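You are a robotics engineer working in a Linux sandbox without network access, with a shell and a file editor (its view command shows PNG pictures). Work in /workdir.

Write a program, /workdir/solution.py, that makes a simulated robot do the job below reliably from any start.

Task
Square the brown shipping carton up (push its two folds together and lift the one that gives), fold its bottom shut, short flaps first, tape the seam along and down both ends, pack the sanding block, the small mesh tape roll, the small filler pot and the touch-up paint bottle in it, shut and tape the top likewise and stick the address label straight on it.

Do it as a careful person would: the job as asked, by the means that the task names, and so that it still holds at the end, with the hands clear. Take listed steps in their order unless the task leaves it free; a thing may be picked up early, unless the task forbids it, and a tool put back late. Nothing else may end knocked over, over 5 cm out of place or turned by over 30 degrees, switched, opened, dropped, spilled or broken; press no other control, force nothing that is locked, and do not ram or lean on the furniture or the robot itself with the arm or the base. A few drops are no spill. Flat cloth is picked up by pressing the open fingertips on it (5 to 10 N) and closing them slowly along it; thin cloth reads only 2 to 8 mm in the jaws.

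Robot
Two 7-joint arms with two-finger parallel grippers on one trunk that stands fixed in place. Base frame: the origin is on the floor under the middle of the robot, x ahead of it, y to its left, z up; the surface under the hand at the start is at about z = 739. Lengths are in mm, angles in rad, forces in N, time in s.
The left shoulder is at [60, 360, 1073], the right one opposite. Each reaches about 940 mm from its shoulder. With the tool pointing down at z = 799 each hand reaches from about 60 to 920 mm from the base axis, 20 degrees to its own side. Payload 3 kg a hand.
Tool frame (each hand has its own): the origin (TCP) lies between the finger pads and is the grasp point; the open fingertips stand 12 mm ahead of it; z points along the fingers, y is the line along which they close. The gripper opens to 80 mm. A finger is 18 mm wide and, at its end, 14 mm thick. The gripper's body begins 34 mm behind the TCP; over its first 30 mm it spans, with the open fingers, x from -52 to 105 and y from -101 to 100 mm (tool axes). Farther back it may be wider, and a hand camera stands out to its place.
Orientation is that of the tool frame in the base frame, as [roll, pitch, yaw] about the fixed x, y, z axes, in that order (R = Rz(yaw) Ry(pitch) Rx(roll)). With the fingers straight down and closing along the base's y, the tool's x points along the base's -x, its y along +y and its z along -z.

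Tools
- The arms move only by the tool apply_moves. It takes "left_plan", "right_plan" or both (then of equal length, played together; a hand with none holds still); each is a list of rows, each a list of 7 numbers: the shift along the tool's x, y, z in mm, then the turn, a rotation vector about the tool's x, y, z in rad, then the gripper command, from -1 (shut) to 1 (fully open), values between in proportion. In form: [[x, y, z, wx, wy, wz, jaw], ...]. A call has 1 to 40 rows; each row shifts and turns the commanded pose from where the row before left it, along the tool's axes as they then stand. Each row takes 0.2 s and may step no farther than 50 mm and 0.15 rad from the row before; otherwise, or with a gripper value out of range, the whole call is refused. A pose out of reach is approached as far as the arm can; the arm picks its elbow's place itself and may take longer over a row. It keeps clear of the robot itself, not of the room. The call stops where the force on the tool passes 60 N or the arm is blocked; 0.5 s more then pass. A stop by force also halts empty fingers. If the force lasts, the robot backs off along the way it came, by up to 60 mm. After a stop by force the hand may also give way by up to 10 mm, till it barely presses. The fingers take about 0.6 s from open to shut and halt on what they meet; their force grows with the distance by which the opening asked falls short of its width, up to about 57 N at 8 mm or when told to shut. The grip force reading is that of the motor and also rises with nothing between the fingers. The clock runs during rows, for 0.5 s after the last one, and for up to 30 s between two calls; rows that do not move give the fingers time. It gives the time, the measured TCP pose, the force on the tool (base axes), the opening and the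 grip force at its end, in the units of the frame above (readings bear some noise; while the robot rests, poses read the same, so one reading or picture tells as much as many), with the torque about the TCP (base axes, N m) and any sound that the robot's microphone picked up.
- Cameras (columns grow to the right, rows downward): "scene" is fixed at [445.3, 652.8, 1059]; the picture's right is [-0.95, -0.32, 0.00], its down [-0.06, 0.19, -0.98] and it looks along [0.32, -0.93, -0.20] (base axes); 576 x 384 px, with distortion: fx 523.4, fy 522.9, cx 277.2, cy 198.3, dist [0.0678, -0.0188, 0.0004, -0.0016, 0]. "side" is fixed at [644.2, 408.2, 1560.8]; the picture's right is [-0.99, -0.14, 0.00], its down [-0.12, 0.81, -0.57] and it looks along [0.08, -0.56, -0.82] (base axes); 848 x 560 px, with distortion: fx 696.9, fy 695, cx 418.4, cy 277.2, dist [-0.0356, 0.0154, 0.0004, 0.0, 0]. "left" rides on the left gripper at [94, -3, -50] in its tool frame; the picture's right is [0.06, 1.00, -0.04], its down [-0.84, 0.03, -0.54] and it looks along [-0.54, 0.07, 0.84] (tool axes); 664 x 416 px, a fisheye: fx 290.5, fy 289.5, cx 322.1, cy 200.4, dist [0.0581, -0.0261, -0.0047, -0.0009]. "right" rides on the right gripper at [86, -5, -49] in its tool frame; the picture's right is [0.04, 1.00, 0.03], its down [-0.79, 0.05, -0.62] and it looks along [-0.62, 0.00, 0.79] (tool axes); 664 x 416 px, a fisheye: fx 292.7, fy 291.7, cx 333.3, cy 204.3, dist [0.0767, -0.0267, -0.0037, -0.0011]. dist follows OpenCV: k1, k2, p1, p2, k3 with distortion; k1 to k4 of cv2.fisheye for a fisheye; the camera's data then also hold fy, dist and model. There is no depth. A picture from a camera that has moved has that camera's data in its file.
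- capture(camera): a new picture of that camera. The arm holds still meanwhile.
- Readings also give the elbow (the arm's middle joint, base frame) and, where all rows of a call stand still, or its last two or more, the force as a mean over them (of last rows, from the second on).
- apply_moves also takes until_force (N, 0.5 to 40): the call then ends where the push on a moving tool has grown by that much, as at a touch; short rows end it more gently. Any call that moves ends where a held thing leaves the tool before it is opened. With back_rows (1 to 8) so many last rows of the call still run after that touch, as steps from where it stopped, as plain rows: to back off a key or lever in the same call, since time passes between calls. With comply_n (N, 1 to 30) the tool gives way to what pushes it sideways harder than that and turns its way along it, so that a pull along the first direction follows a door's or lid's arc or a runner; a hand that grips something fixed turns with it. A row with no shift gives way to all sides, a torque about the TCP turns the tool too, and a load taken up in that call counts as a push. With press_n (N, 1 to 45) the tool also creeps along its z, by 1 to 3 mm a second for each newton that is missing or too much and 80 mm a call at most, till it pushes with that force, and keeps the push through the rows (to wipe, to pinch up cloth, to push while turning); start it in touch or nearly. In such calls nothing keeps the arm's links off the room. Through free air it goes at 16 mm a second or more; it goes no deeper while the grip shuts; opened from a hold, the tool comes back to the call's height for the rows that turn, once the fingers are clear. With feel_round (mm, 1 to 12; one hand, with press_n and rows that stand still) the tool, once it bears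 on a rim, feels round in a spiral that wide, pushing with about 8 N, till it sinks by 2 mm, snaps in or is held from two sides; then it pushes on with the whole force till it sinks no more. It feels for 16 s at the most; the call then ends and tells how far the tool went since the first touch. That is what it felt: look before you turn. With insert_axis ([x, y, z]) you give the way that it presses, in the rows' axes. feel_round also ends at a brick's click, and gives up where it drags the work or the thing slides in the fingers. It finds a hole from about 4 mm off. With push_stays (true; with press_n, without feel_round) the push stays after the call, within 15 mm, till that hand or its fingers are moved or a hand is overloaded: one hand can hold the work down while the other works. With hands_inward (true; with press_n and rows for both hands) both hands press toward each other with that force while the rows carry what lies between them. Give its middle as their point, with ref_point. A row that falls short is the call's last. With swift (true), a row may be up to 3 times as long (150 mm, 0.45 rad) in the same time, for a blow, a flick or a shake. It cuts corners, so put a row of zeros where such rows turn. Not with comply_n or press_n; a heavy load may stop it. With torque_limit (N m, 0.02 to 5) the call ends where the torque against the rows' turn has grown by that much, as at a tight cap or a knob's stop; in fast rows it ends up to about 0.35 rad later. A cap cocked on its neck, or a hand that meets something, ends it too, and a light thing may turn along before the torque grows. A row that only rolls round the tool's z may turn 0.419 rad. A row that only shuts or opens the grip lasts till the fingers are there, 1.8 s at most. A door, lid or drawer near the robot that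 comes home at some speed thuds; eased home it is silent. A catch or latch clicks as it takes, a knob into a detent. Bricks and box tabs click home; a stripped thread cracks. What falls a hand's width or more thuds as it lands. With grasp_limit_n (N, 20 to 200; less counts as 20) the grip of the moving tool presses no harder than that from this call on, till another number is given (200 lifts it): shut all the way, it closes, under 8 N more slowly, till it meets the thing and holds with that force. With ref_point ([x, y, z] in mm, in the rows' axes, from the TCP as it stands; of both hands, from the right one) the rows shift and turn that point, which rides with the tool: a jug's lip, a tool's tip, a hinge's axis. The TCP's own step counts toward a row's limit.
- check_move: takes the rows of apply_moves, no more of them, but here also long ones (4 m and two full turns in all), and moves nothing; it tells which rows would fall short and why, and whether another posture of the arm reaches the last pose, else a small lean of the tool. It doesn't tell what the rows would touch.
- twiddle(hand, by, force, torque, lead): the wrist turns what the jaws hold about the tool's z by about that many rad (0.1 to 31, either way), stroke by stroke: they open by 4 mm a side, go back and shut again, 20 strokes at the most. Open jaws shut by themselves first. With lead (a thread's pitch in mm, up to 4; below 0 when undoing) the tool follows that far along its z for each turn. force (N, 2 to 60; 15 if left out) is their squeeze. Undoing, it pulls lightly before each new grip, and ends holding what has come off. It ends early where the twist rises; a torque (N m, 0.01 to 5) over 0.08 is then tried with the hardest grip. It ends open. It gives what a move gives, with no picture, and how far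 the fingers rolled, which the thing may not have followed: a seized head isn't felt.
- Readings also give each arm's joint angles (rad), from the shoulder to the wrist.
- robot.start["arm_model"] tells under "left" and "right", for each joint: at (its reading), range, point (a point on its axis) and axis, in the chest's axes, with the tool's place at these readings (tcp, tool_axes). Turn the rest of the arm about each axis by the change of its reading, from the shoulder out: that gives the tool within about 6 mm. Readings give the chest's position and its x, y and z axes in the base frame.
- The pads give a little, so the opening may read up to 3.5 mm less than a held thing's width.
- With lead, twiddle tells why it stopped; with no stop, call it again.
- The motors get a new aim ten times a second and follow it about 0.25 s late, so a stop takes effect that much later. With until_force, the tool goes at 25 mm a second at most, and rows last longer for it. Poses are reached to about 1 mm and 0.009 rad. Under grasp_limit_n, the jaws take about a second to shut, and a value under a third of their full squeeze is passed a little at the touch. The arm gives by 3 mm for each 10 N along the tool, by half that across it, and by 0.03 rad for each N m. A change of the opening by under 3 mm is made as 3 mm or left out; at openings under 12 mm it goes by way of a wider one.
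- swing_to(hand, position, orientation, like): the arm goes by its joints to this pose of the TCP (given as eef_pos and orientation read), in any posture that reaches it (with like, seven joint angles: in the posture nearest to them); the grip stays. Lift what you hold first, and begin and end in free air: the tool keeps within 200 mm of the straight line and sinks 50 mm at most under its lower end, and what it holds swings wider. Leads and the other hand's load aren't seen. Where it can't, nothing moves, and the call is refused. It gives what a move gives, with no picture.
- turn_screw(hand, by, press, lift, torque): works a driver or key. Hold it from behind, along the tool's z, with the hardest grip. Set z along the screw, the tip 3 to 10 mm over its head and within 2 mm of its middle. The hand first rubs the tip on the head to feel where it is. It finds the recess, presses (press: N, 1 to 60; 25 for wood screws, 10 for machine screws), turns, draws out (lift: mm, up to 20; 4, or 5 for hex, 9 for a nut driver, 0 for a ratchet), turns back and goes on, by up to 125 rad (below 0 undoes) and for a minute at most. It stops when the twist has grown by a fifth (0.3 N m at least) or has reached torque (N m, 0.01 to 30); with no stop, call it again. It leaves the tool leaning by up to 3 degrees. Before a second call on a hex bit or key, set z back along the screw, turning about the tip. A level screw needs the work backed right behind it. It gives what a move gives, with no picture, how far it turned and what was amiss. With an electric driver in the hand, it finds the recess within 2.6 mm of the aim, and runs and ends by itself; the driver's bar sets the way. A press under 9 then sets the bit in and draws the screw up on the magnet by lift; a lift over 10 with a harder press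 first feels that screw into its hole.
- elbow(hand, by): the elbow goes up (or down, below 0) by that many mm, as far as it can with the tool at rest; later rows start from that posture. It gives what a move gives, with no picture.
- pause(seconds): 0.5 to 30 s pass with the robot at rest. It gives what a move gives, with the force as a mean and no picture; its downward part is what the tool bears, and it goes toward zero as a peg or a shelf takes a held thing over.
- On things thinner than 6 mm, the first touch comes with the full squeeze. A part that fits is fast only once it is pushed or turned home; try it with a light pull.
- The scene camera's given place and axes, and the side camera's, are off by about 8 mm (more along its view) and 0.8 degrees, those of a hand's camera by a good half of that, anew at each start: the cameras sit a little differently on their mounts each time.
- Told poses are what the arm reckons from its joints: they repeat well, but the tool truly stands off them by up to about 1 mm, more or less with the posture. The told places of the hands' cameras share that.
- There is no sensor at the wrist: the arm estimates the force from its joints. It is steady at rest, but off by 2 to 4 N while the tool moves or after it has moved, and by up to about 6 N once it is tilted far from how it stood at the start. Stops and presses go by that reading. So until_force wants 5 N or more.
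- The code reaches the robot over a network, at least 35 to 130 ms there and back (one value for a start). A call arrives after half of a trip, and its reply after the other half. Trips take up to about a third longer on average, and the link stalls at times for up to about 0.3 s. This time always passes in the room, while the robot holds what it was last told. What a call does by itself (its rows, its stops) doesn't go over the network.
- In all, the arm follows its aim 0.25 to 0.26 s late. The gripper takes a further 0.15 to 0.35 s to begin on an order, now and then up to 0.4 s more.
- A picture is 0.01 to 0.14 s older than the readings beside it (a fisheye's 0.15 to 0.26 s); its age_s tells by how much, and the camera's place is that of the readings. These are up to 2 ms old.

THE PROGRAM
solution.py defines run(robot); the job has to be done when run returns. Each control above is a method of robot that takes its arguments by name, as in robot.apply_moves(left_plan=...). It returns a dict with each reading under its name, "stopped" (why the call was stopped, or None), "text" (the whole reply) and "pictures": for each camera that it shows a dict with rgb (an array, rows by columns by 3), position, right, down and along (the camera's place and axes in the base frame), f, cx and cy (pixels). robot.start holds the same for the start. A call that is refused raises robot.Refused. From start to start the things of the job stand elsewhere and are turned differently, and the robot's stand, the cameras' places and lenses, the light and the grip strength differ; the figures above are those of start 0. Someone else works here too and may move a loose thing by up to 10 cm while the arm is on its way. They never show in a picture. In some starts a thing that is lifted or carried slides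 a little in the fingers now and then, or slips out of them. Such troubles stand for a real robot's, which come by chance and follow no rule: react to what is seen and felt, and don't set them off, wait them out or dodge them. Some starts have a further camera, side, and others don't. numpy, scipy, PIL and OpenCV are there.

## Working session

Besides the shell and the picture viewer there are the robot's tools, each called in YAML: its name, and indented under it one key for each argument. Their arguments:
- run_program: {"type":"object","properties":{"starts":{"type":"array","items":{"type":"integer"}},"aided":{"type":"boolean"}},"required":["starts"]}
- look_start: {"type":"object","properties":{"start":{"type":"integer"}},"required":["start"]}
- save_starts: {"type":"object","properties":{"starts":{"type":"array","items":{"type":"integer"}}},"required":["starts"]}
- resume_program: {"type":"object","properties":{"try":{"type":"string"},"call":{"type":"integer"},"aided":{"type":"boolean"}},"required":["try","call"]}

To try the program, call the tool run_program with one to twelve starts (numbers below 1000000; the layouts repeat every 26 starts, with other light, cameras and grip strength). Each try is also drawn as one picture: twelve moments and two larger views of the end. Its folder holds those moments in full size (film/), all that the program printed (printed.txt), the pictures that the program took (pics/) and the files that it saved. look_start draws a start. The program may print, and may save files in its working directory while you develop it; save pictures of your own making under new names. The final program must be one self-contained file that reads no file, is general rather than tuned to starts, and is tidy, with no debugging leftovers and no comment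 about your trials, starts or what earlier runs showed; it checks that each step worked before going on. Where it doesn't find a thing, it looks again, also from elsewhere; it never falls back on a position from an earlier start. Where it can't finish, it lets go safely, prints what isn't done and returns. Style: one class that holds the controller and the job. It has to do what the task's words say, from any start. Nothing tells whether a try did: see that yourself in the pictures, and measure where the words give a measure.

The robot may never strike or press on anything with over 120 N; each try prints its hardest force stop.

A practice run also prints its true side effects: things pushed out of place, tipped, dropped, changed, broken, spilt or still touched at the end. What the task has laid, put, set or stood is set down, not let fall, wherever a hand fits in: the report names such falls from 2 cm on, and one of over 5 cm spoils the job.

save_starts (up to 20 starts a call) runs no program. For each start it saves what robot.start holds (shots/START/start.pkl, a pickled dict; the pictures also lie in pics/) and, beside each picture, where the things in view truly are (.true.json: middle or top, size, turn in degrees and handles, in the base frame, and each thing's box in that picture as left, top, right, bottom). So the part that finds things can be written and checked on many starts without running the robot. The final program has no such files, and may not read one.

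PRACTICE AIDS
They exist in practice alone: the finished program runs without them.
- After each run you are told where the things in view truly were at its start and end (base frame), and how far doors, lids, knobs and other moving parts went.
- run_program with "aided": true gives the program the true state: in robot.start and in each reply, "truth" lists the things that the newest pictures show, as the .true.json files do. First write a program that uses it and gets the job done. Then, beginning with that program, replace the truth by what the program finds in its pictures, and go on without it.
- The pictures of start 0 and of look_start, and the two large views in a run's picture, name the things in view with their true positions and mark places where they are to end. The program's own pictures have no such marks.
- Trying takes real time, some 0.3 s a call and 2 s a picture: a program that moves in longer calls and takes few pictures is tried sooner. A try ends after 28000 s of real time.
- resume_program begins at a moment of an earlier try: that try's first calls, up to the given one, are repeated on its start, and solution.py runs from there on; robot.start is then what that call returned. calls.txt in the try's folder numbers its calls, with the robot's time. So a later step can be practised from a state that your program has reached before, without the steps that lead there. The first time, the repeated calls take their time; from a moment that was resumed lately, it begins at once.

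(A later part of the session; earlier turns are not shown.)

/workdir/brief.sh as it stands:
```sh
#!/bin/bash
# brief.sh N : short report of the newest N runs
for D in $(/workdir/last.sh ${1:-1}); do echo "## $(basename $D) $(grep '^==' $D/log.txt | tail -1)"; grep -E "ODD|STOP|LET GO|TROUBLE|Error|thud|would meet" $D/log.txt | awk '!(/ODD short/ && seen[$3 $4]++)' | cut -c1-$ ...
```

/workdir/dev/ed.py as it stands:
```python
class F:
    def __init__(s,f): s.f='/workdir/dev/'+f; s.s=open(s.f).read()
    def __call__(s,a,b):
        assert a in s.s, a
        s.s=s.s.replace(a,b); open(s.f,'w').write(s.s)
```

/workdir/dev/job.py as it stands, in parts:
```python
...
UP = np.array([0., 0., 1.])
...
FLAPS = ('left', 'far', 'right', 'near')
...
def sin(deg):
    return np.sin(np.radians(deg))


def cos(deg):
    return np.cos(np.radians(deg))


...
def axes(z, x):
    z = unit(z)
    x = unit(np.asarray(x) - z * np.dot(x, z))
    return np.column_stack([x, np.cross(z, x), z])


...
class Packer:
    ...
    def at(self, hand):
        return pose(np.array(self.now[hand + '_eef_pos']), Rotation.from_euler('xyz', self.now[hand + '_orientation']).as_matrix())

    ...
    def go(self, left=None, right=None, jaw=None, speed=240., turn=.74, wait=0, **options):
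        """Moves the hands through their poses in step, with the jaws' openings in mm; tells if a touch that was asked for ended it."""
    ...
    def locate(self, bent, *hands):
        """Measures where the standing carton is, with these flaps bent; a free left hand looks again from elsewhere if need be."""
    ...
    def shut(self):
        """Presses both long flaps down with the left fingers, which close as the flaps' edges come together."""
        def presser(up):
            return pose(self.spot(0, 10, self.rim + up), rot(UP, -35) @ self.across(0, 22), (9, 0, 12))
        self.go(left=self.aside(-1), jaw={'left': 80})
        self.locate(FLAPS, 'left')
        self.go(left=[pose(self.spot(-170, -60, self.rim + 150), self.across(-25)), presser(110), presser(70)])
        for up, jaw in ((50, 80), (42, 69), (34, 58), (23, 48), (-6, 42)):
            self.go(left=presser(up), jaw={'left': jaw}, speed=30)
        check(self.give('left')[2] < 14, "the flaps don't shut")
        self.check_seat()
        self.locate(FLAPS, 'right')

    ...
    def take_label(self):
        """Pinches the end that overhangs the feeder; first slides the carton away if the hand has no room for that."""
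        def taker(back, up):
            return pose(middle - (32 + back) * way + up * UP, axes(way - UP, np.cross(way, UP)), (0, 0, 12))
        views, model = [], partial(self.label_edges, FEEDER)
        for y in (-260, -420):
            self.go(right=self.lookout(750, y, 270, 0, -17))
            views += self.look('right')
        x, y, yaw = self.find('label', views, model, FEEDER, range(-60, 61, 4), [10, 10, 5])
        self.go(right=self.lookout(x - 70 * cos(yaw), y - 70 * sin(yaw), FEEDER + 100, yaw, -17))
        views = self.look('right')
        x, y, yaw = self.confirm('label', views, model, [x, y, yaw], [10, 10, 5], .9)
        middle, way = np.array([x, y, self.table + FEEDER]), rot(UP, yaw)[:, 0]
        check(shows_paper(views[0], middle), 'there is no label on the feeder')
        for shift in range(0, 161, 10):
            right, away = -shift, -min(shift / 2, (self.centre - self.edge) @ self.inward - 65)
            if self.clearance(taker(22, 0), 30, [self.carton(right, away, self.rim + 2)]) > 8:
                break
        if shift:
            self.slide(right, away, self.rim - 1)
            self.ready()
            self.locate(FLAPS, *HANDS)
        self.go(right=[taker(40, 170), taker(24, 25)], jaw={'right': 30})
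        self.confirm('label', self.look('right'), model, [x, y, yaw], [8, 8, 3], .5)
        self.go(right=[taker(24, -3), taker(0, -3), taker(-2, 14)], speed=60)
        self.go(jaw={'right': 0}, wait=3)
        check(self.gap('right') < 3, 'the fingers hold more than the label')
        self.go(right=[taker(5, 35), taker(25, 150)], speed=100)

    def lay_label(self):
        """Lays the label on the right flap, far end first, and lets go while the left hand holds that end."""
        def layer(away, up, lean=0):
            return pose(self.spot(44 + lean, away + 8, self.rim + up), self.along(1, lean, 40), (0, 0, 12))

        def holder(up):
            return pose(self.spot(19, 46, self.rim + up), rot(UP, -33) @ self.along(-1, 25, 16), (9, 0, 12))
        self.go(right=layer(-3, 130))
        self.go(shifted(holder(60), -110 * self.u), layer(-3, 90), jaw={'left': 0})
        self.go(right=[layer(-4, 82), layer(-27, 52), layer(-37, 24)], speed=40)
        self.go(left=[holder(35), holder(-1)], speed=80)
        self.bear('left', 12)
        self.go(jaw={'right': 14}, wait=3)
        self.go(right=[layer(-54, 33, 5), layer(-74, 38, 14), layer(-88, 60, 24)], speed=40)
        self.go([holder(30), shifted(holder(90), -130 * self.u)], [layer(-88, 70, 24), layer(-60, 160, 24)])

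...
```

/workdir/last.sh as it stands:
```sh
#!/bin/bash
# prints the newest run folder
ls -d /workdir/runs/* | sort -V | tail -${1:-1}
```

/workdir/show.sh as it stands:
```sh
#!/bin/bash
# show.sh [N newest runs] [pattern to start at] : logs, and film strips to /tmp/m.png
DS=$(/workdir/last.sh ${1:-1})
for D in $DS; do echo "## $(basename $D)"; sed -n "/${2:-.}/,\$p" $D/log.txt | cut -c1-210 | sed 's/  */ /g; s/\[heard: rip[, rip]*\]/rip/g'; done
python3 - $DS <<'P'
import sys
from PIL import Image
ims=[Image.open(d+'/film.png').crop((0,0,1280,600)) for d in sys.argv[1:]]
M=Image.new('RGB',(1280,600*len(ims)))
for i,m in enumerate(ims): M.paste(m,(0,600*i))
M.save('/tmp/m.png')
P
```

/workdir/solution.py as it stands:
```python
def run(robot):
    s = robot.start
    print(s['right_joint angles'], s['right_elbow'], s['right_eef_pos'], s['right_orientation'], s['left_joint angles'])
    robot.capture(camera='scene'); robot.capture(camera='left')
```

```bash
cd /workdir; for f in runs/0[7-9]*/log.txt; do if grep -q "^== label" $f; then echo "$(basename $(dirname $f)) $(sed -n '/== label/,$p' $f | grep "take_label:" | tail -3 | sed 's/.*| //; s/th8. //; s/  */ /g' | tr '\n' '|' | cut -c1-150)"; fi; done
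```

```text
070_start27 c=0,1,52 y0 label 255,271,84 t0 y-1 |c=0,1,52 y0 label 254,277,90 t3 y-1 |c=0,1,52 y0 label 252,234,195 t55 y-1 |
071_start12 c=0,0,53 y0 label 100,324,83 t0 y9 |c=0,0,53 y0 label 100,329,90 t2 y9 |c=0,0,53 y0 label 107,286,194 t56 y9 |
071_start31 c=1,0,53 y0 label 120,271,84 t0 y11 |c=1,0,53 y0 label 119,276,90 t2 y11 |c=1,0,53 y0 label 127,232,195 t56 y11 |
071_start33 c=1,0,52 y0 label 95,310,83 t7 y17 |c=1,0,52 y0 label 94,315,88 t0 y16 |c=1,0,52 y0 label 107,270,192 t57 y16 |
072_start52 c=-1,0,52 y0 label 213,269,83 t0 y0 |c=-1,0,52 y0 label 214,274,89 t2 y0 |c=-1,0,52 y0 label 212,230,194 t55 y0 |
072_start54 c=0,-1,52 y0 label 178,286,83 t0 y-5 |c=0,-1,52 y0 label 178,290,89 t2 y-5 |c=0,-1,52 y0 label 173,248,195 t55 y-5 |
072_start55 c=1,2,52 y0 label 165,307,82 t2 y-8 |c=1,2,52 y0 label 166,313,88 t0 y-8 |c=1,2,52 y0 label 159,269,190 t55 y-8 |
072_start56 c=1,0,52 y0 label 152,308,84 t0 y10 |c=1,0,52 y0 label 151,314,90 t4 y10 |c=1,0,52 y0 label 159,269,195 t56 y10 |
072_start58 c=0,0,53 y0 label 162,270,83 t0 y-7 |c=0,0,53 y0 label 162,274,90 t2 y-7 |c=0,0,53 y0 label 157,231,194 t54 y-7 |
072_start60 c=-1,1,52 y0 label 102,262,82 t0 y14 |c=-1,1,52 y0 label 102,266,88 t0 y14 |c=-1,1,52 y0 label 112,224,193 t54 y14 |
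072_start61 c=-1,0,52 y0 | ODD short label:981 take_label:1007 right : row 25 (row 25: the arm is stretched; short by 12.0 mm and 0.0 rad; no clear posture reache
073_start53 c=-1,0,52 y0 label 250,260,83 t0 y-1 |c=-1,0,52 y0 label 250,264,89 t1 y-1 |c=-1,0,52 y0 label 250,222,194 t54 y-1 |
073_start54 c=2,0,52 y0 label 169,288,83 t0 y-5 |c=2,0,52 y0 label 169,292,89 t2 y-5 |c=2,0,52 y0 label 165,250,194 t54 y-5 |
073_start57 c=2,0,53 y0 label 117,273,83 t0 y12 |c=2,0,53 y0 label 116,278,90 t2 y13 |c=2,0,53 y0 label 126,235,195 t55 y13 |
073_start59 c=0,-1,52 y0 label 44,324,82 t5 y23 |c=0,-1,52 y0 label 43,325,90 t6 y23 |c=0,-1,52 y0 label 63,285,196 t54 y23 |
073_start61 c=-2,0,52 y0 label 151,271,82 t0 y-4 |c=-2,0,52 y0 label 151,275,89 t0 y-5 |c=-2,0,52 y0 label 146,231,192 t54 y-5 |
077_start13 c=-1,0,53 y0 label 86,322,84 t0 y13 |c=-1,0,53 y0 label 84,326,90 t3 y14 |c=-1,0,53 y0 label 95,284,195 t54 y14 |
077_start16 c=0,0,52 y0 label 74,289,83 t0 y21 |c=0,0,52 y0 label 72,293,89 t2 y21 |c=0,0,52 y0 label 88,253,194 t54 y21 |
079_start16 c=-1,-1,52 y0 label 75,287,83 t0 y21 |c=-1,-1,52 y0 label 73,292,89 t1 y21 |c=-1,-1,52 y0 label 89,251,193 t55 y21 |
081_start39 c=0,0,52 y0 label 79,325,82 t0 y13 |c=0,0,52 y0 label 77,329,89 t1 y13 |c=0,0,52 y0 label 89,285,193 t57 y13 |
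081_start41 c=2,-1,52 y0 label 135,333,83 t0 y15 |c=2,-1,52 y0 label 133,339,90 t3 y15 |c=2,-1,52 y0 label 145,297,195 t54 y16 |
081_start42 c=1,-1,52 y0 label 71,288,84 t8 y21 |c=1,-1,52 y0 label 70,290,91 t8 y21 |c=1,-1,52 y0 label 87,249,198 t54 y21 |
081_start43 c=3,2,52 y0 label 45,322,82 t0 y26 |c=3,2,52 y0 label 43,325,89 t0 y26 |c=3,2,52 y0 label 63,286,194 t54 y26 |
081_start44 c=0,0,52 y0 label 139,298,83 t0 y0 |c=0,0,52 y0 label 139,302,89 t2 y0 |c=0,0,52 y0 label 141,259,194 t54 y0 |
082_start63 c=-1,2,53 y0 label 201,285,83 t0 y-1 |c=-1,2,53 y0 label 201,289,90 t1 y-1 |c=-1,2,53 y0 label 201,244,194 t56 y-1 |
083_start67 c=0,0,52 y0 label 133,339,83 t0 y16 |c=0,0,52 y0 label 131,343,89 t1 y16 |c=0,0,52 y0 label 144,303,194 t53 y16 |
083_start78 c=0,0,52 y0 label 205,268,82 t0 y0 |c=0,0,52 y0 label 205,273,89 t1 y0 |c=0,0,52 y0 label 206,229,193 t54 y0 |
083_start79 c=1,-2,52 y0 label 257,257,83 t0 y-1 |c=1,-2,52 y0 label 256,263,90 t3 y-1 |c=1,-2,52 y0 label 254,220,195 t54 y-1 |
083_start81 c=1,0,52 y0 label 164,304,83 t0 y-8 |c=1,0,52 y0 label 165,309,89 t1 y-9 |c=1,0,52 y0 label 159,266,193 t54 y-9 |
083_start82 c=-1,0,52 y0 label 156,300,82 t0 y11 |c=-1,0,52 y0 label 155,304,89 t0 y11 |c=-1,0,52 y0 label 164,262,193 t55 y11 |
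083_start84 c=-1,-1,52 y0 label 156,287,82 t0 y-6 |c=-1,-1,52 y0 label 156,291,89 t2 y-6 |c=-1,-1,52 y0 label 150,248,193 t54 y-6 |
090_start13 c=-1,0,52 y0 label 94,316,83 t0 y9 |c=-1,0,52 y0 label 94,321,89 t2 y9 |c=-1,0,52 y0 label 101,278,193 t54 y9 |
090_start16 c=0,0,52 y0 label 78,287,83 t0 y19 |c=0,0,52 y0 label 76,291,89 t1 y19 |c=0,0,52 y0 label 91,250,194 t54 y19 |
090_start22 c=2,1,52 y0 label 120,325,83 t0 y4 |c=2,1,52 y0 label 120,330,89 t1 y4 |c=2,1,52 y0 label 122,287,194 t55 y4 |
090_start31211 c=1,-1,52 y0 label 216,262,82 t0 y-5 |c=1,-1,52 y0 label 216,266,89 t1 y-5 |c=1,-1,52 y0 label 212,223,194 t54 y-5 |
091_start20807 c=-5,2,52 y3 pot -35,0,31 t0 bottle 25,29,29 t93 roll 27,-55,29 t0 block -39,-2,73 t180 label 44,321,83 t0 y23 [the right forearm leant on something, 
```

```bash
cd /workdir/dev && PYTHONPATH=. python3 - <<'EOF'
from ed import F; rep=F('job.py')
rep("axes(way - UP, np.cross(way, UP))","axes(way * cos(51) - UP * sin(51), np.cross(way, UP))")
rep("[taker(24, -3), taker(0, -3), taker(-2, 14)]","[taker(24, -3), taker(3, -3), taker(-2, 14)]")
rep("""        self.go(right=layer(-3, 130))
""","""        self.locate(FLAPS, 'left')
        self.go(right=layer(-3, 130))
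""")
EOF
cat > extra.py <<'EOF'
    def line(self, tag, stopped, extra='', _line=line):
        if tag[:10] == 'take_label' and self.at('right')[2, 3] < self.table + 90: extra += ' Q %s' % self.now['right_joint angles']
        _line(self, tag, stopped, extra)
EOF
cd .. && ./mk.py - take_folds label
```

```text
(no output)
```

run_program:
  starts: [111,121,128,114,104,119]
  aided: true

```text
start 111: the program ran to its end; ended at 749 s after 584 calls; force stops 0; side effects: none; picture: runs/093_start111/film.png
truly, at the start (base frame, mm): brown shipping carton middle [716.0, -37.0, 740.0], turned -80.0 degrees; sanding block middle [647.0, 234.0, 759.0], turned 127.0 degrees; brown shipping carton inside top [672.0, -44.0, 827.0], turned -80.0 degrees; small mesh tape roll middle [752.0, 323.0, 768.0], turned -20.0 degrees; small filler pot middle [765.0, 240.0, 773.0], turned 167.0 degrees; touch-up paint bottle middle [612.0, 323.0, 774.0], turned 98.0 degrees; address label middle [955.0, -223.0, 814.0], turned -77.0 degrees; brown shipping carton back bottom flap middle [652.0, -220.0, 750.0], turned to 0.0 degrees (shut 90.0, open 0.0); brown shipping carton front bottom flap middle [623.0, -53.0, 740.0], turned to 0.0 degrees (shut 90.0, open 0.0); brown shipping carton left bottom flap middle [621.0, -17.0, 747.0], turned to 0.0 degrees (shut 90.0, open 0.0); brown shipping carton right bottom flap middle [662.0, -254.0, 743.0], turned to -0.0 degrees (shut 90.0, open 0.0); brown shipping carton back wall middle [745.0, -204.0, 750.0], turned to 178.0 degrees (shut 90.0, open 0.0); touch-up goods board middle [690.0, 279.0, 745.0], turned -84.0 degrees; brown shipping carton left wall middle [710.0, -2.0, 747.0], turned to 2.0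 degrees (shut 90.0, open 0.0); brown shipping carton right wall middle [751.0, -239.0, 743.0], turned to 2.0 degrees (shut 90.0, open 0.0); brown shipping carton back top flap middle [837.0, -188.0, 750.0], turned to 0.0 degrees (shut 90.0, open 0.0)
truly, at the end (base frame, mm): brown shipping carton middle [672.0, -33.0, 791.0], turned -13.0 degrees; sanding block middle [661.0, -82.0, 812.0], turned -13.0 degrees; brown shipping carton inside top [652.0, -117.0, 747.0], turned -13.0 degrees; small mesh tape roll middle [589.0, -137.0, 768.0], turned -57.0 degrees; small filler pot middle [661.0, -84.0, 770.0], turned -55.0 degrees; touch-up paint bottle middle [671.0, -155.0, 774.0], turned 57.0 degrees; address label middle [648.0, -162.0, 844.0], turned -103.0 degrees; brown shipping carton back top flap middle [648.0, -161.0, 842.0], turned to 90.2 degrees (shut 90.0, open 0.0); brown shipping carton left top flap middle [579.0, -99.0, 838.0], turned to 90.0 degrees (shut 90.0, open 0.0); brown shipping carton front top flap middle [662.0, -75.0, 842.0], turned to 90.2 degrees (shut 90.0, open 0.0); brown shipping carton back wall middle [638.0, -203.0, 791.0], turned to 92.3 degrees (shut 90.0, open 0.0); brown shipping carton left wall middle [536.0, -90.0, 791.0], turned to 87.7 degrees (shut 90.0, open 0.0); brown shipping carton left bottom flap middle [579.0, -99.0, 744.0], turned to 89.7 degrees (shut 90.0, open 0.0); brown shipping carton back bottom flap middle [648.0, -161.0, 740.0], turned to 90.0 degrees (shut 90.0, open 0.0); brown shipping carton front bottom flap middle [662.0, -75.0, 740.0], turned to 90.0 degrees (shut 90.0, open 0.0); touch-up goods board middle [690.0, 279.0, 745.0], turned -84.0 degrees
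truly, parts that move: brown shipping carton back bottom flap turns from 90 (shut) to 0 (open) degrees: 0 at the start, 0 to 90.3 on the way, 90 at the end; brown shipping carton front bottom flap turns from 90 (shut) to 0 (open) degrees: 0 at the start, -3.7 to 90.3 on the way, 90 at the end; brown shipping carton left bottom flap turns from 90 (shut) to 0 (open) degrees: 0 at the start, 0 to 94.9 on the way, 89.7 at the end; brown shipping carton right bottom flap turns from 90 (shut) to 0 (open) degrees: -0 at the start, -0 to 93.4 on the way, 89.7 at the end; brown shipping carton back wall turns from 90 (shut) to 0 (open) degrees: 178 at the start, 88.7 to 178 on the way, 92.3 at the end; brown shipping carton left wall turns from 90 (shut) to 0 (open) degrees: 2 at the start, 2 to 91.3 on the way, 87.7 at the end; brown shipping carton right wall turns from 90 (shut) to 0 (open) degrees: 2 at the start, 2 to 91.3 on the way, 87.7 at the end; brown shipping carton back top flap turns from 90 (shut) to 0 (open) degrees: 0 at the start, -0.1 to 90.3 on the way, 90.2 at the end
The label sits 3 mm from the middle of the flap, turned by 0.3 degrees.

start 121: the program ran to its end; ended at 797 s after 644 calls; force stops 0; side effects: none; picture: runs/093_start121/film.png
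truly, at the start (base frame, mm): brown shipping carton middle [711.0, -6.0, 737.0], turned -103.0 degrees; sanding block middle [757.0, 222.0, 753.0], turned 111.0 degrees; brown shipping carton inside top [667.0, 3.0, 823.0], turned -103.0 degrees; small mesh tape roll middle [735.0, 311.0, 766.0], turned 48.0 degrees; small filler pot middle [864.0, 313.0, 766.0], turned -50.0 degrees; touch-up paint bottle middle [889.0, 202.0, 774.0], turned 58.0 degrees; address label middle [947.0, -207.0, 810.0], turned -76.0 degrees; brown shipping carton back bottom flap middle [582.0, -152.0, 746.0], turned to 0.0 degrees (shut 90.0, open 0.0); brown shipping carton right bottom flap middle [578.0, -187.0, 740.0], turned to -0.0 degrees (shut 90.0, open 0.0); brown shipping carton back wall middle [673.0, -172.0, 746.0], turned to 178.0 degrees (shut 90.0, open 0.0); brown shipping carton front bottom flap middle [619.0, 14.0, 737.0], turned to 0.0 degrees (shut 90.0, open 0.0); brown shipping carton left bottom flap middle [631.0, 48.0, 744.0], turned to 0.0 degrees (shut 90.0, open 0.0); brown shipping carton left wall middle [718.0, 28.0, 744.0], turned to 2.0 degrees (shut 90.0, open 0.0); brown shipping carton back top flap middle [765.0, -193.0, 746.0], turned to 0.0 degrees (shut 90.0, open 0.0); touch-up goods board middle [801.0, 268.0, 741.0], turned -97.0 degrees; brown shipping carton front top flap middle [802.0, -27.0, 737.0], turned to 0.0 degrees (shut 90.0, open 0.0)
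truly, at the end (base frame, mm): brown shipping carton middle [659.0, -14.0, 787.0], turned -12.0 degrees; sanding block middle [648.0, -61.0, 807.0], turned 167.0 degrees; brown shipping carton inside top [641.0, -99.0, 743.0], turned -12.0 degrees; small mesh tape roll middle [581.0, -120.0, 768.0], turned 4.0 degrees; small filler pot middle [649.0, -66.0, 764.0], turned 70.0 degrees; touch-up paint bottle middle [663.0, -129.0, 774.0], turned -11.0 degrees; address label middle [637.0, -144.0, 840.0], turned -103.0 degrees; brown shipping carton back top flap middle [638.0, -143.0, 838.0], turned to 90.2 degrees (shut 90.0, open 0.0); brown shipping carton left top flap middle [567.0, -81.0, 834.0], turned to 90.0 degrees (shut 90.0, open 0.0); brown shipping carton front top flap middle [650.0, -56.0, 838.0], turned to 90.2 degrees (shut 90.0, open 0.0); brown shipping carton back wall middle [629.0, -185.0, 787.0], turned to 92.1 degrees (shut 90.0, open 0.0); brown shipping carton left wall middle [525.0, -74.0, 787.0], turned to 87.9 degrees (shut 90.0, open 0.0); brown shipping carton left bottom flap middle [567.0, -81.0, 740.0], turned to 89.7 degrees (shut 90.0, open 0.0); brown shipping carton back bottom flap middle [638.0, -143.0, 737.0], turned to 90.0 degrees (shut 90.0, open 0.0); brown shipping carton front bottom flap middle [650.0, -56.0, 737.0], turned to 90.0 degrees (shut 90.0, open 0.0); red tape gun middle [766.0, -393.0, 764.0], turned -12.0 degrees
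truly, parts that move: brown shipping carton back bottom flap turns from 90 (shut) to 0 (open) degrees: 0 at the start, -0.1 to 90.3 on the way, 90 at the end; brown shipping carton right bottom flap turns from 90 (shut) to 0 (open) degrees: -0 at the start, -0 to 92.7 on the way, 89.7 at the end; brown shipping carton back wall turns from 90 (shut) to 0 (open) degrees: 178 at the start, 89.7 to 178 on the way, 92.1 at the end; brown shipping carton front bottom flap turns from 90 (shut) to 0 (open) degrees: 0 at the start, -4.2 to 90.3 on the way, 90 at the end; brown shipping carton left bottom flap turns from 90 (shut) to 0 (open) degrees: 0 at the start, 0 to 98.7 on the way, 89.7 at the end; brown shipping carton left wall turns from 90 (shut) to 0 (open) degrees: 2 at the start, 2 to 90.3 on the way, 87.9 at the end; brown shipping carton back top flap turns from 90 (shut) to 0 (open) degrees: 0 at the start, 0 to 90.3 on the way, 90.2 at the end; brown shipping carton front top flap turns from 90 (shut) to 0 (open) degrees: 0 at the start, 0 to 90.3 on the way, 90.2 at the end
Trying again: something is in the way beside the block.
The label sits 1 mm from the middle of the flap, turned by 0.1 degrees.

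start 128: the program ran to its end; ended at 1000 s after 694 calls; force stops 1, the hardest at 67 N; side effects: none; picture: runs/093_start128/film.png
truly, at the start (base frame, mm): brown shipping carton middle [699.0, 89.0, 739.0], turned -80.0 degrees; sanding block middle [580.0, 487.0, 755.0], turned 1.0 degrees; brown shipping carton inside top [655.0, 82.0, 826.0], turned -80.0 degrees; small mesh tape roll middle [683.0, 489.0, 766.0], turned 54.0 degrees; small filler pot middle [616.0, 309.0, 770.0], turned 131.0 degrees; touch-up paint bottle middle [713.0, 340.0, 774.0], turned -151.0 degrees; address label middle [904.0, -86.0, 812.0], turned -82.0 degrees; touch-up goods board middle [647.0, 422.0, 743.0], turned -165.0 degrees; brown shipping carton left bottom flap middle [605.0, 109.0, 746.0], turned to 0.0 degrees (shut 90.0, open 0.0); brown shipping carton back bottom flap middle [636.0, -94.0, 749.0], turned to 0.0 degrees (shut 90.0, open 0.0); brown shipping carton front bottom flap middle [607.0, 73.0, 739.0], turned to 0.0 degrees (shut 90.0, open 0.0); brown shipping carton right bottom flap middle [646.0, -128.0, 742.0], turned to -0.0 degrees (shut 90.0, open 0.0); brown shipping carton left wall middle [693.0, 124.0, 746.0], turned to 2.0 degrees (shut 90.0, open 0.0)
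truly, at the end (base frame, mm): brown shipping carton middle [661.0, 19.0, 789.0], turned -11.0 degrees; sanding block middle [661.0, -31.0, 808.0], turned 176.0 degrees; brown shipping carton inside top [645.0, -67.0, 745.0], turned -11.0 degrees; small mesh tape roll middle [584.0, -86.0, 767.0], turned 11.0 degrees; small filler pot middle [653.0, -34.0, 768.0], turned -89.0 degrees; touch-up paint bottle middle [666.0, -102.0, 774.0], turned 170.0 degrees; address label middle [904.0, -86.0, 812.0], turned -82.0 degrees; brown shipping carton back top flap middle [643.0, -111.0, 840.0], turned to 90.3 degrees (shut 90.0, open 0.0); brown shipping carton back wall middle [635.0, -153.0, 789.0], turned to 92.3 degrees (shut 90.0, open 0.0); brown shipping carton left top flap middle [571.0, -51.0, 836.0], turned to 90.0 degrees (shut 90.0, open 0.0); touch-up goods board middle [653.0, 420.0, 743.0], turned -166.0 degrees; brown shipping carton left wall middle [528.0, -45.0, 789.0], turned to 87.7 degrees (shut 90.0, open 0.0); brown shipping carton front top flap middle [653.0, -24.0, 840.0], turned to 90.2 degrees (shut 90.0, open 0.0); brown shipping carton back bottom flap middle [643.0, -111.0, 739.0], turned to 90.0 degrees (shut 90.0, open 0.0); red tape gun middle [754.0, -320.0, 766.0], turned 52.0 degrees; brown shipping carton left bottom flap middle [571.0, -51.0, 743.0], turned to 89.7 degrees (shut 90.0, open 0.0)
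truly, parts that move: brown shipping carton left bottom flap turns from 90 (shut) to 0 (open) degrees: 0 at the start, 0 to 96.8 on the way, 89.7 at the end; brown shipping carton back bottom flap turns from 90 (shut) to 0 (open) degrees: 0 at the start, -5.6 to 90.3 on the way, 90 at the end; brown shipping carton front bottom flap turns from 90 (shut) to 0 (open) degrees: 0 at the start, -9.6 to 90.3 on the way, 90 at the end; brown shipping carton right bottom flap turns from 90 (shut) to 0 (open) degrees: -0 at the start, -0 to 92.6 on the way, 89.7 at the end; brown shipping carton left wall turns from 90 (shut) to 0 (open) degrees: 2 at the start, 2 to 90.4 on the way, 87.7 at the end; brown shipping carton left top flap turns from 90 (shut) to 0 (open) degrees: 0 at the start, 0 to 90.5 on the way, 90 at the end; brown shipping carton front top flap turns from 90 (shut) to 0 (open) degrees: 0 at the start, -1.9 to 90.3 on the way, 90.2 at the end; brown shipping carton back wall turns from 90 (shut) to 0 (open) degrees: 178 at the start, 89.6 to 178 on the way, 92.3 at the end
Trying again: stopped in row 4 (right hand): the force on the tool passed its limit at 67 N (the readings are from after the stop); the commanded pose is now the measured one.
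Trying again: the carton doesn't show as it should stand.
Trying again: the carton doesn't show as it should stand.
Trying again: the carton doesn't show as it should stand.
Trying again: the carton doesn't show as it should stand.
TROUBLE label the carton doesn't show as it should stand

start 114: the program ran to its end; ended at 733 s after 614 calls; force stops 0; side effects: none; picture: runs/093_start114/film.png
truly, at the start (base frame, mm): sanding block middle [876.0, 197.0, 756.0], turned -180.0 degrees; brown shipping carton inside top [654.0, -6.0, 826.0], turned -99.0 degrees; small mesh tape roll middle [777.0, 315.0, 768.0], turned 161.0 degrees; small filler pot middle [857.0, 316.0, 771.0], turned -115.0 degrees; touch-up paint bottle middle [773.0, 220.0, 775.0], turned -41.0 degrees; address label middle [937.0, -215.0, 813.0], turned -90.0 degrees; brown shipping carton back bottom flap middle [577.0, -166.0, 749.0], turned to 0.0 degrees (shut 90.0, open 0.0); brown shipping carton right bottom flap middle [575.0, -201.0, 742.0], turned to -0.0 degrees (shut 90.0, open 0.0); brown shipping carton back wall middle [670.0, -181.0, 749.0], turned to 178.0 degrees (shut 90.0, open 0.0); brown shipping carton right wall middle [664.0, -216.0, 742.0], turned to 2.0 degrees (shut 90.0, open 0.0); brown shipping carton front bottom flap middle [605.0, 2.0, 739.0], turned to 0.0 degrees (shut 90.0, open 0.0); brown shipping carton left bottom flap middle [615.0, 36.0, 746.0], turned to 0.0 degrees (shut 90.0, open 0.0); brown shipping carton back top flap middle [762.0, -196.0, 749.0], turned to 0.0 degrees (shut 90.0, open 0.0); brown shipping carton right top flap middle [753.0, -230.0, 742.0], turned to -0.0 degrees (shut 90.0, open 0.0)
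truly, at the end (base frame, mm): brown shipping carton middle [652.0, 21.0, 790.0], turned -11.0 degrees; sanding block middle [641.0, -28.0, 812.0], turned -11.0 degrees; brown shipping carton inside top [635.0, -64.0, 745.0], turned -11.0 degrees; small mesh tape roll middle [573.0, -84.0, 769.0], turned 109.0 degrees; small filler pot middle [641.0, -28.0, 768.0], turned 25.0 degrees; touch-up paint bottle middle [657.0, -99.0, 775.0], turned -81.0 degrees; address label middle [633.0, -111.0, 842.0], turned -101.0 degrees; brown shipping carton back top flap middle [634.0, -108.0, 840.0], turned to 90.2 degrees (shut 90.0, open 0.0); brown shipping carton left top flap middle [561.0, -48.0, 837.0], turned to 90.0 degrees (shut 90.0, open 0.0); brown shipping carton front top flap middle [643.0, -21.0, 840.0], turned to 90.2 degrees (shut 90.0, open 0.0); brown shipping carton back wall middle [625.0, -150.0, 790.0], turned to 92.3 degrees (shut 90.0, open 0.0); brown shipping carton left wall middle [519.0, -42.0, 790.0], turned to 87.7 degrees (shut 90.0, open 0.0); brown shipping carton left bottom flap middle [561.0, -48.0, 743.0], turned to 89.7 degrees (shut 90.0, open 0.0); brown shipping carton back bottom flap middle [634.0, -108.0, 739.0], turned to 90.0 degrees (shut 90.0, open 0.0); brown shipping carton front bottom flap middle [643.0, -21.0, 739.0], turned to 90.0 degrees (shut 90.0, open 0.0); brown shipping carton right wall middle [758.0, -87.0, 790.0], turned to 87.7 degrees (shut 90.0, open 0.0)
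truly, parts that move: brown shipping carton back bottom flap turns from 90 (shut) to 0 (open) degrees: 0 at the start, 0 to 90.3 on the way, 90 at the end; brown shipping carton right bottom flap turns from 90 (shut) to 0 (open) degrees: -0 at the start, -0 to 91.9 on the way, 89.7 at the end; brown shipping carton back wall turns from 90 (shut) to 0 (open) degrees: 178 at the start, 90.5 to 178 on the way, 92.3 at the end; brown shipping carton right wall turns from 90 (shut) to 0 (open) degrees: 2 at the start, 2 to 89.5 on the way, 87.7 at the end; brown shipping carton front bottom flap turns from 90 (shut) to 0 (open) degrees: 0 at the start, -3.8 to 90.3 on the way, 90 at the end; brown shipping carton left bottom flap turns from 90 (shut) to 0 (open) degrees: 0 at the start, 0 to 97.4 on the way, 89.7 at the end; brown shipping carton back top flap turns from 90 (shut) to 0 (open) degrees: 0 at the start, 0 to 90.3 on the way, 90.2 at the end; brown shipping carton right top flap turns from 90 (shut) to 0 (open) degrees: -0 at the start, -0 to 90.8 on the way, 90 at the end
The label sits 4 mm from the middle of the flap, turned by 0.2 degrees.

start 104: the program ran to its end; ended at 762 s after 612 calls; force stops 0; side effects: none; picture: runs/093_start104/film.png
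truly, at the start (base frame, mm): brown shipping carton middle [686.0, -156.0, 740.0], turned -117.0 degrees; sanding block middle [682.0, 44.0, 757.0], turned -106.0 degrees; brown shipping carton inside top [647.0, -136.0, 827.0], turned -117.0 degrees; small mesh tape roll middle [833.0, 99.0, 770.0], turned -2.0 degrees; small filler pot middle [702.0, 126.0, 771.0], turned -148.0 degrees; touch-up paint bottle middle [829.0, 26.0, 777.0], turned 100.0 degrees; address label middle [844.0, -407.0, 814.0], turned -101.0 degrees; brown shipping carton back bottom flap middle [526.0, -265.0, 750.0], turned to 0.0 degrees (shut 90.0, open 0.0); brown shipping carton right bottom flap middle [513.0, -298.0, 743.0], turned to -0.0 degrees (shut 90.0, open 0.0); brown shipping carton back wall middle [610.0, -308.0, 750.0], turned to 178.0 degrees (shut 90.0, open 0.0); brown shipping carton back top flap middle [693.0, -350.0, 750.0], turned to 0.0 degrees (shut 90.0, open 0.0); brown shipping carton front bottom flap middle [603.0, -114.0, 740.0], turned to 0.0 degrees (shut 90.0, open 0.0); brown shipping carton left bottom flap middle [622.0, -84.0, 747.0], turned to 0.0 degrees (shut 90.0, open 0.0); touch-up goods board middle [749.0, 85.0, 745.0], turned -101.0 degrees; brown shipping carton left wall middle [702.0, -125.0, 747.0], turned to 2.0 degrees (shut 90.0, open 0.0); brown shipping carton front top flap middle [770.0, -199.0, 740.0], turned to 0.0 degrees (shut 90.0, open 0.0)
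truly, at the end (base frame, mm): brown shipping carton middle [637.0, -64.0, 791.0], turned -11.0 degrees; sanding block middle [624.0, -112.0, 813.0], turned -11.0 degrees; brown shipping carton inside top [620.0, -149.0, 746.0], turned -11.0 degrees; small mesh tape roll middle [553.0, -168.0, 771.0], turned -49.0 degrees; small filler pot middle [626.0, -116.0, 769.0], turned -9.0 degrees; touch-up paint bottle middle [641.0, -176.0, 776.0], turned 56.0 degrees; address label middle [613.0, -194.0, 843.0], turned -103.0 degrees; brown shipping carton back top flap middle [615.0, -192.0, 841.0], turned to 90.2 degrees (shut 90.0, open 0.0); brown shipping carton left top flap middle [545.0, -133.0, 838.0], turned to 90.0 degrees (shut 90.0, open 0.0); brown shipping carton front top flap middle [629.0, -106.0, 841.0], turned to 90.2 degrees (shut 90.0, open 0.0); brown shipping carton back wall middle [607.0, -235.0, 791.0], turned to 91.4 degrees (shut 90.0, open 0.0); brown shipping carton left wall middle [502.0, -125.0, 791.0], turned to 88.6 degrees (shut 90.0, open 0.0); brown shipping carton left bottom flap middle [545.0, -133.0, 744.0], turned to 89.7 degrees (shut 90.0, open 0.0); brown shipping carton back bottom flap middle [615.0, -192.0, 740.0], turned to 90.0 degrees (shut 90.0, open 0.0); brown shipping carton front bottom flap middle [629.0, -106.0, 740.0], turned to 90.0 degrees (shut 90.0, open 0.0); touch-up goods board middle [751.0, 88.0, 745.0], turned -102.0 degrees
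truly, parts that move: brown shipping carton back bottom flap turns from 90 (shut) to 0 (open) degrees: 0 at the start, -0.2 to 90.3 on the way, 90 at the end; brown shipping carton right bottom flap turns from 90 (shut) to 0 (open) degrees: -0 at the start, -0 to 93.3 on the way, 89.7 at the end; brown shipping carton back wall turns from 90 (shut) to 0 (open) degrees: 178 at the start, 89.5 to 178 on the way, 91.4 at the end; brown shipping carton back top flap turns from 90 (shut) to 0 (open) degrees: 0 at the start, 0 to 90.3 on the way, 90.2 at the end; brown shipping carton front bottom flap turns from 90 (shut) to 0 (open) degrees: 0 at the start, -4.2 to 90.3 on the way, 90 at the end; brown shipping carton left bottom flap turns from 90 (shut) to 0 (open) degrees: 0 at the start, 0 to 95.1 on the way, 89.7 at the end; brown shipping carton left wall turns from 90 (shut) to 0 (open) degrees: 2 at the start, 2 to 90.6 on the way, 88.6 at the end; brown shipping carton front top flap turns from 90 (shut) to 0 (open) degrees: 0 at the start, -0.5 to 90.3 on the way, 90.2 at the end
The label sits 1 mm from the middle of the flap, turned by 1.3 degrees.

start 119: the program ran to its end; ended at 749 s after 584 calls; force stops 0; side effects: none; picture: runs/093_start119/film.png
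truly, at the start (base frame, mm): brown shipping carton middle [713.0, -132.0, 734.0], turned -88.0 degrees; sanding block middle [763.0, 139.0, 752.0], turned -161.0 degrees; brown shipping carton inside top [668.0, -133.0, 820.0], turned -88.0 degrees; small mesh tape roll middle [662.0, 103.0, 761.0], turned -168.0 degrees; small filler pot middle [672.0, 234.0, 763.0], turned -132.0 degrees; touch-up paint bottle middle [737.0, 251.0, 769.0], turned -47.0 degrees; address label middle [948.0, -317.0, 807.0], turned -85.0 degrees; touch-up goods board middle [710.0, 172.0, 738.0], turned 3.0 degrees; brown shipping carton front bottom flap middle [619.0, -135.0, 734.0], turned to 0.0 degrees (shut 90.0, open 0.0); brown shipping carton left bottom flap middle [622.0, -99.0, 741.0], turned to 0.0 degrees (shut 90.0, open 0.0); brown shipping carton back bottom flap middle [624.0, -304.0, 744.0], turned to 0.0 degrees (shut 90.0, open 0.0); brown shipping carton right bottom flap middle [629.0, -339.0, 737.0], turned to -0.0 degrees (shut 90.0, open 0.0); orange crew t-shirt middle [745.0, 520.0, 776.0], its own corners (two of the hem, then the upper outer ends) [[652.0, 503.0, 735.0], [754.0, 540.0, 734.0], [677.0, 384.0, 744.0], [671.0, 573.0, 733.0]], the middle of its top edge [858.0, 499.0, 736.0], 12% lying open; brown shipping carton left wall middle [712.0, -97.0, 741.0], turned to 2.0 degrees (shut 90.0, open 0.0); brown shipping carton back wall middle [718.0, -301.0, 744.0], turned to 178.0 degrees (shut 90.0, open 0.0); brown shipping carton right wall middle [719.0, -337.0, 737.0], turned to 2.0 degrees (shut 90.0, open 0.0)
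truly, at the end (base frame, mm): brown shipping carton middle [665.0, -30.0, 784.0], turned -11.0 degrees; sanding block middle [654.0, -80.0, 804.0], turned -11.0 degrees; brown shipping carton inside top [648.0, -115.0, 740.0], turned -11.0 degrees; small mesh tape roll middle [583.0, -134.0, 762.0], turned 154.0 degrees; small filler pot middle [653.0, -81.0, 760.0], turned 7.0 degrees; touch-up paint bottle middle [668.0, -149.0, 769.0], turned -133.0 degrees; address label middle [643.0, -159.0, 837.0], turned -102.0 degrees; brown shipping carton back top flap middle [643.0, -158.0, 835.0], turned to 90.2 degrees (shut 90.0, open 0.0); brown shipping carton left top flap middle [573.0, -99.0, 831.0], turned to 90.0 degrees (shut 90.0, open 0.0); brown shipping carton front top flap middle [657.0, -72.0, 835.0], turned to 90.2 degrees (shut 90.0, open 0.0); brown shipping carton right top flap middle [727.0, -131.0, 831.0], turned to 90.0 degrees (shut 90.0, open 0.0); brown shipping carton back wall middle [635.0, -201.0, 784.0], turned to 91.1 degrees (shut 90.0, open 0.0); brown shipping carton left wall middle [530.0, -92.0, 784.0], turned to 88.9 degrees (shut 90.0, open 0.0); brown shipping carton left bottom flap middle [573.0, -99.0, 737.0], turned to 89.7 degrees (shut 90.0, open 0.0); brown shipping carton back bottom flap middle [643.0, -158.0, 734.0], turned to 90.0 degrees (shut 90.0, open 0.0); brown shipping carton right wall middle [769.0, -139.0, 784.0], turned to 88.9 degrees (shut 90.0, open 0.0)
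truly, parts that move: brown shipping carton front bottom flap turns from 90 (shut) to 0 (open) degrees: 0 at the start, -4.2 to 90.4 on the way, 90 at the end; brown shipping carton left bottom flap turns from 90 (shut) to 0 (open) degrees: 0 at the start, 0 to 95.7 on the way, 89.7 at the end; brown shipping carton back bottom flap turns from 90 (shut) to 0 (open) degrees: 0 at the start, -0.2 to 90.3 on the way, 90 at the end; brown shipping carton right bottom flap turns from 90 (shut) to 0 (open) degrees: -0 at the start, -0 to 93.4 on the way, 89.7 at the end; brown shipping carton left wall turns from 90 (shut) to 0 (open) degrees: 2 at the start, 2 to 90.3 on the way, 88.9 at the end; brown shipping carton back wall turns from 90 (shut) to 0 (open) degrees: 178 at the start, 89.7 to 178 on the way, 91.1 at the end; brown shipping carton right wall turns from 90 (shut) to 0 (open) degrees: 2 at the start, 2 to 90.3 on the way, 88.9 at the end; brown shipping carton right top flap turns from 90 (shut) to 0 (open) degrees: -0 at the start, -0 to 91.3 on the way, 90 at the end
The label sits 1 mm from the middle of the flap, turned by 1.2 degrees.
```

```bash
cd /workdir; sed -n '/== label/,$p' runs/093_start128/log.txt | cut -c1-210 | sed 's/  */ /g' | head -34; grep -h " Q " runs/093_*/log.txt | cut -c1-200 | sed 's/  */ /g'; ./brief.sh 6 | grep -v "ODD short"
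```

```text
== label t=725
529 ready:608 L 0,1,0 R 0,2,-2 | c=-1,1,51 y0 th88 
531 unwind:377 L 0,1,0 R 0,3,-3 | c=-1,1,51 y0 th88 
532 swing L 0,1,0 R -1,1,-3 | c=-1,1,51 y0 th88 
 see carton labelled ('left', 'right') c=-1,1,51 y0 th88 q0.79
537 take_label:1081 L 0,3,0 R -3,2,-3 | c=-1,1,51 y0 th88 
541 take_label:1081 L -1,1,0 R -3,2,-3 | c=-1,1,51 y0 th88 
 see find label [-2.4 -1.1 0.1] q1.69 s0.38
545 take_label:1084 L -1,1,0 R -2,1,-3 | c=-1,1,51 y0 th88 
 see confirm label [-1.9 0.8 -0.2] q1.67 
549 slide:661 L 1,2,0 R -1,1,-3 | c=-1,1,51 y0 th88 
551 slide:662 L 0,1,1 R -2,1,-2 | c=-1,1,51 y0 th88 
553 slide:663 L 0,1,1 R 1,-2,2 | c=-1,1,52 y0 th88 
555 bear:399 L 0,1,1 R 2,-4,7 | c=-1,1,52 y0 th88 
557 bear:399 L 0,1,1 R 3,-5,11 | c=-1,1,52 y0 th88 
559 slide:665 L 1,1,1 R 0,-1,-2 | w=-89,-2,52 y0 th88 bottle 28,25,36 t6 roll 28,-59,29 t0 
561 slide:666 L 0,1,0 R -2,0,-4 | c=-2,1,52 y0 th88 
563 ready:608 L 0,3,0 R -1,1,-1 | c=108,47,52 y0 th88 
568 locate:577 L 1,1,0 R -1,1,-1 | c=108,47,52 y0 th88 
 ODD carton take_label ('left', 'right') c=173,5,52 y0 th88 q0.40
573 take_label:1097 L -1,1,-1 R 0,5,27 | c=173,5,51 y0 th88 MISS right -1,-1,21 0.06 q [ 0.2 0.9 0.1 1.4 -0.6 0.2 -0.9]
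 right joints allow a turn about the tool's z of: [4.014, -3.142] 
 see confirm label [-1.4 0. 0.1] q1.74 
577 STOP take_label:1099 L 0,1,0 R -5,1,-2 | c=172,5,51 y0 th88 pot 139,4,30 t0 block 134,12,70 t0 4 (right hand): the force on the tool passed its limit at 67 
LET GO stopped in row 4 (right hand): the force on the tool passed its limit at 67 N (the readings are from after the stop); the commanded pose is now the measured one
579 let_go:297 L 0,1,0 R -4,1,-2 | c=172,5,51 y0 th88 
581 let_go:300 L 1,2,2 R -5,1,-4 | c=172,5,51 y0 th88 
583 let_go:297 L 1,2,2 R -4,1,-5 | c=172,5,51 y0 th88 
585 let_go:300 L 0,2,1 R -4,1,-5 | c=172,5,51 y0 th88 
589 ready:608 L -1,2,0 R -3,-1,-2 | c=172,5,51 y0 th88 
594 locate:577 L 0,3,0 R -3,-1,-3 | c=172,5,51 y0 th88 
599 locate:577 L 0,2,0 R -2,0,-2 | c=172,5,51 y0 th88 
 ODD carton labelled ('left', 'right') c=172,5,51 y0 th88 q0.35
LET GO the carton doesn't show as it should stand
## 093_start104 == label t=695
 ODD confirm label [-5.5 -3. 0.1] q1.72 
## 093_start111 == label t=678
## 093_start114 == label t=646
 ODD confirm flat carton [-4.4 4.4 -0.6] q0.74 
 ODD confirm label [-4.5 -2.9 0.2] q1.65 
## 093_start119 == label t=682
 ODD carton pick ('right',) c=5,-2,52 y0 th89 q0.82
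 ODD leg -124 0.26 0.20 0.18
## 093_start121 == label t=717
LET GO something is in the way beside the block
## 093_start128 == label t=725
 ODD carton take_label ('left', 'right') c=173,5,52 y0 th88 q0.40
577 STOP take_label:1099 L 0,1,0 R -5,1,-2 | c=172,5,51 y0 th88 pot 139,4,30 t0 block 134,12,70 t0 4 (right hand): the force on the tool passed its limit at 67
LET GO stopped in row 4 (right hand): the force on the tool passed its limit at 67 N (the readings are from after the stop); the commanded pose is now the measu
 ODD carton labelled ('left', 'right') c=172,5,51 y0 th88 q0.35
LET GO the carton doesn't show as it should stand
 ODD carton labelled ('left', 'right') c=172,5,51 y0 th88 q0.35
LET GO the carton doesn't show as it should stand
 ODD carton labelled ('left', 'right') c=172,5,51 y0 th88 q0.36
LET GO the carton doesn't show as it should stand
 ODD carton labelled ('left', 'right') c=172,5,51 y0 th88 q0.35
LET GO the carton doesn't show as it should stand
 ODD carton labelled ('left', 'right') c=172,5,51 y0 th88 q0.35
TROUBLE the carton doesn't show as it should stand
```

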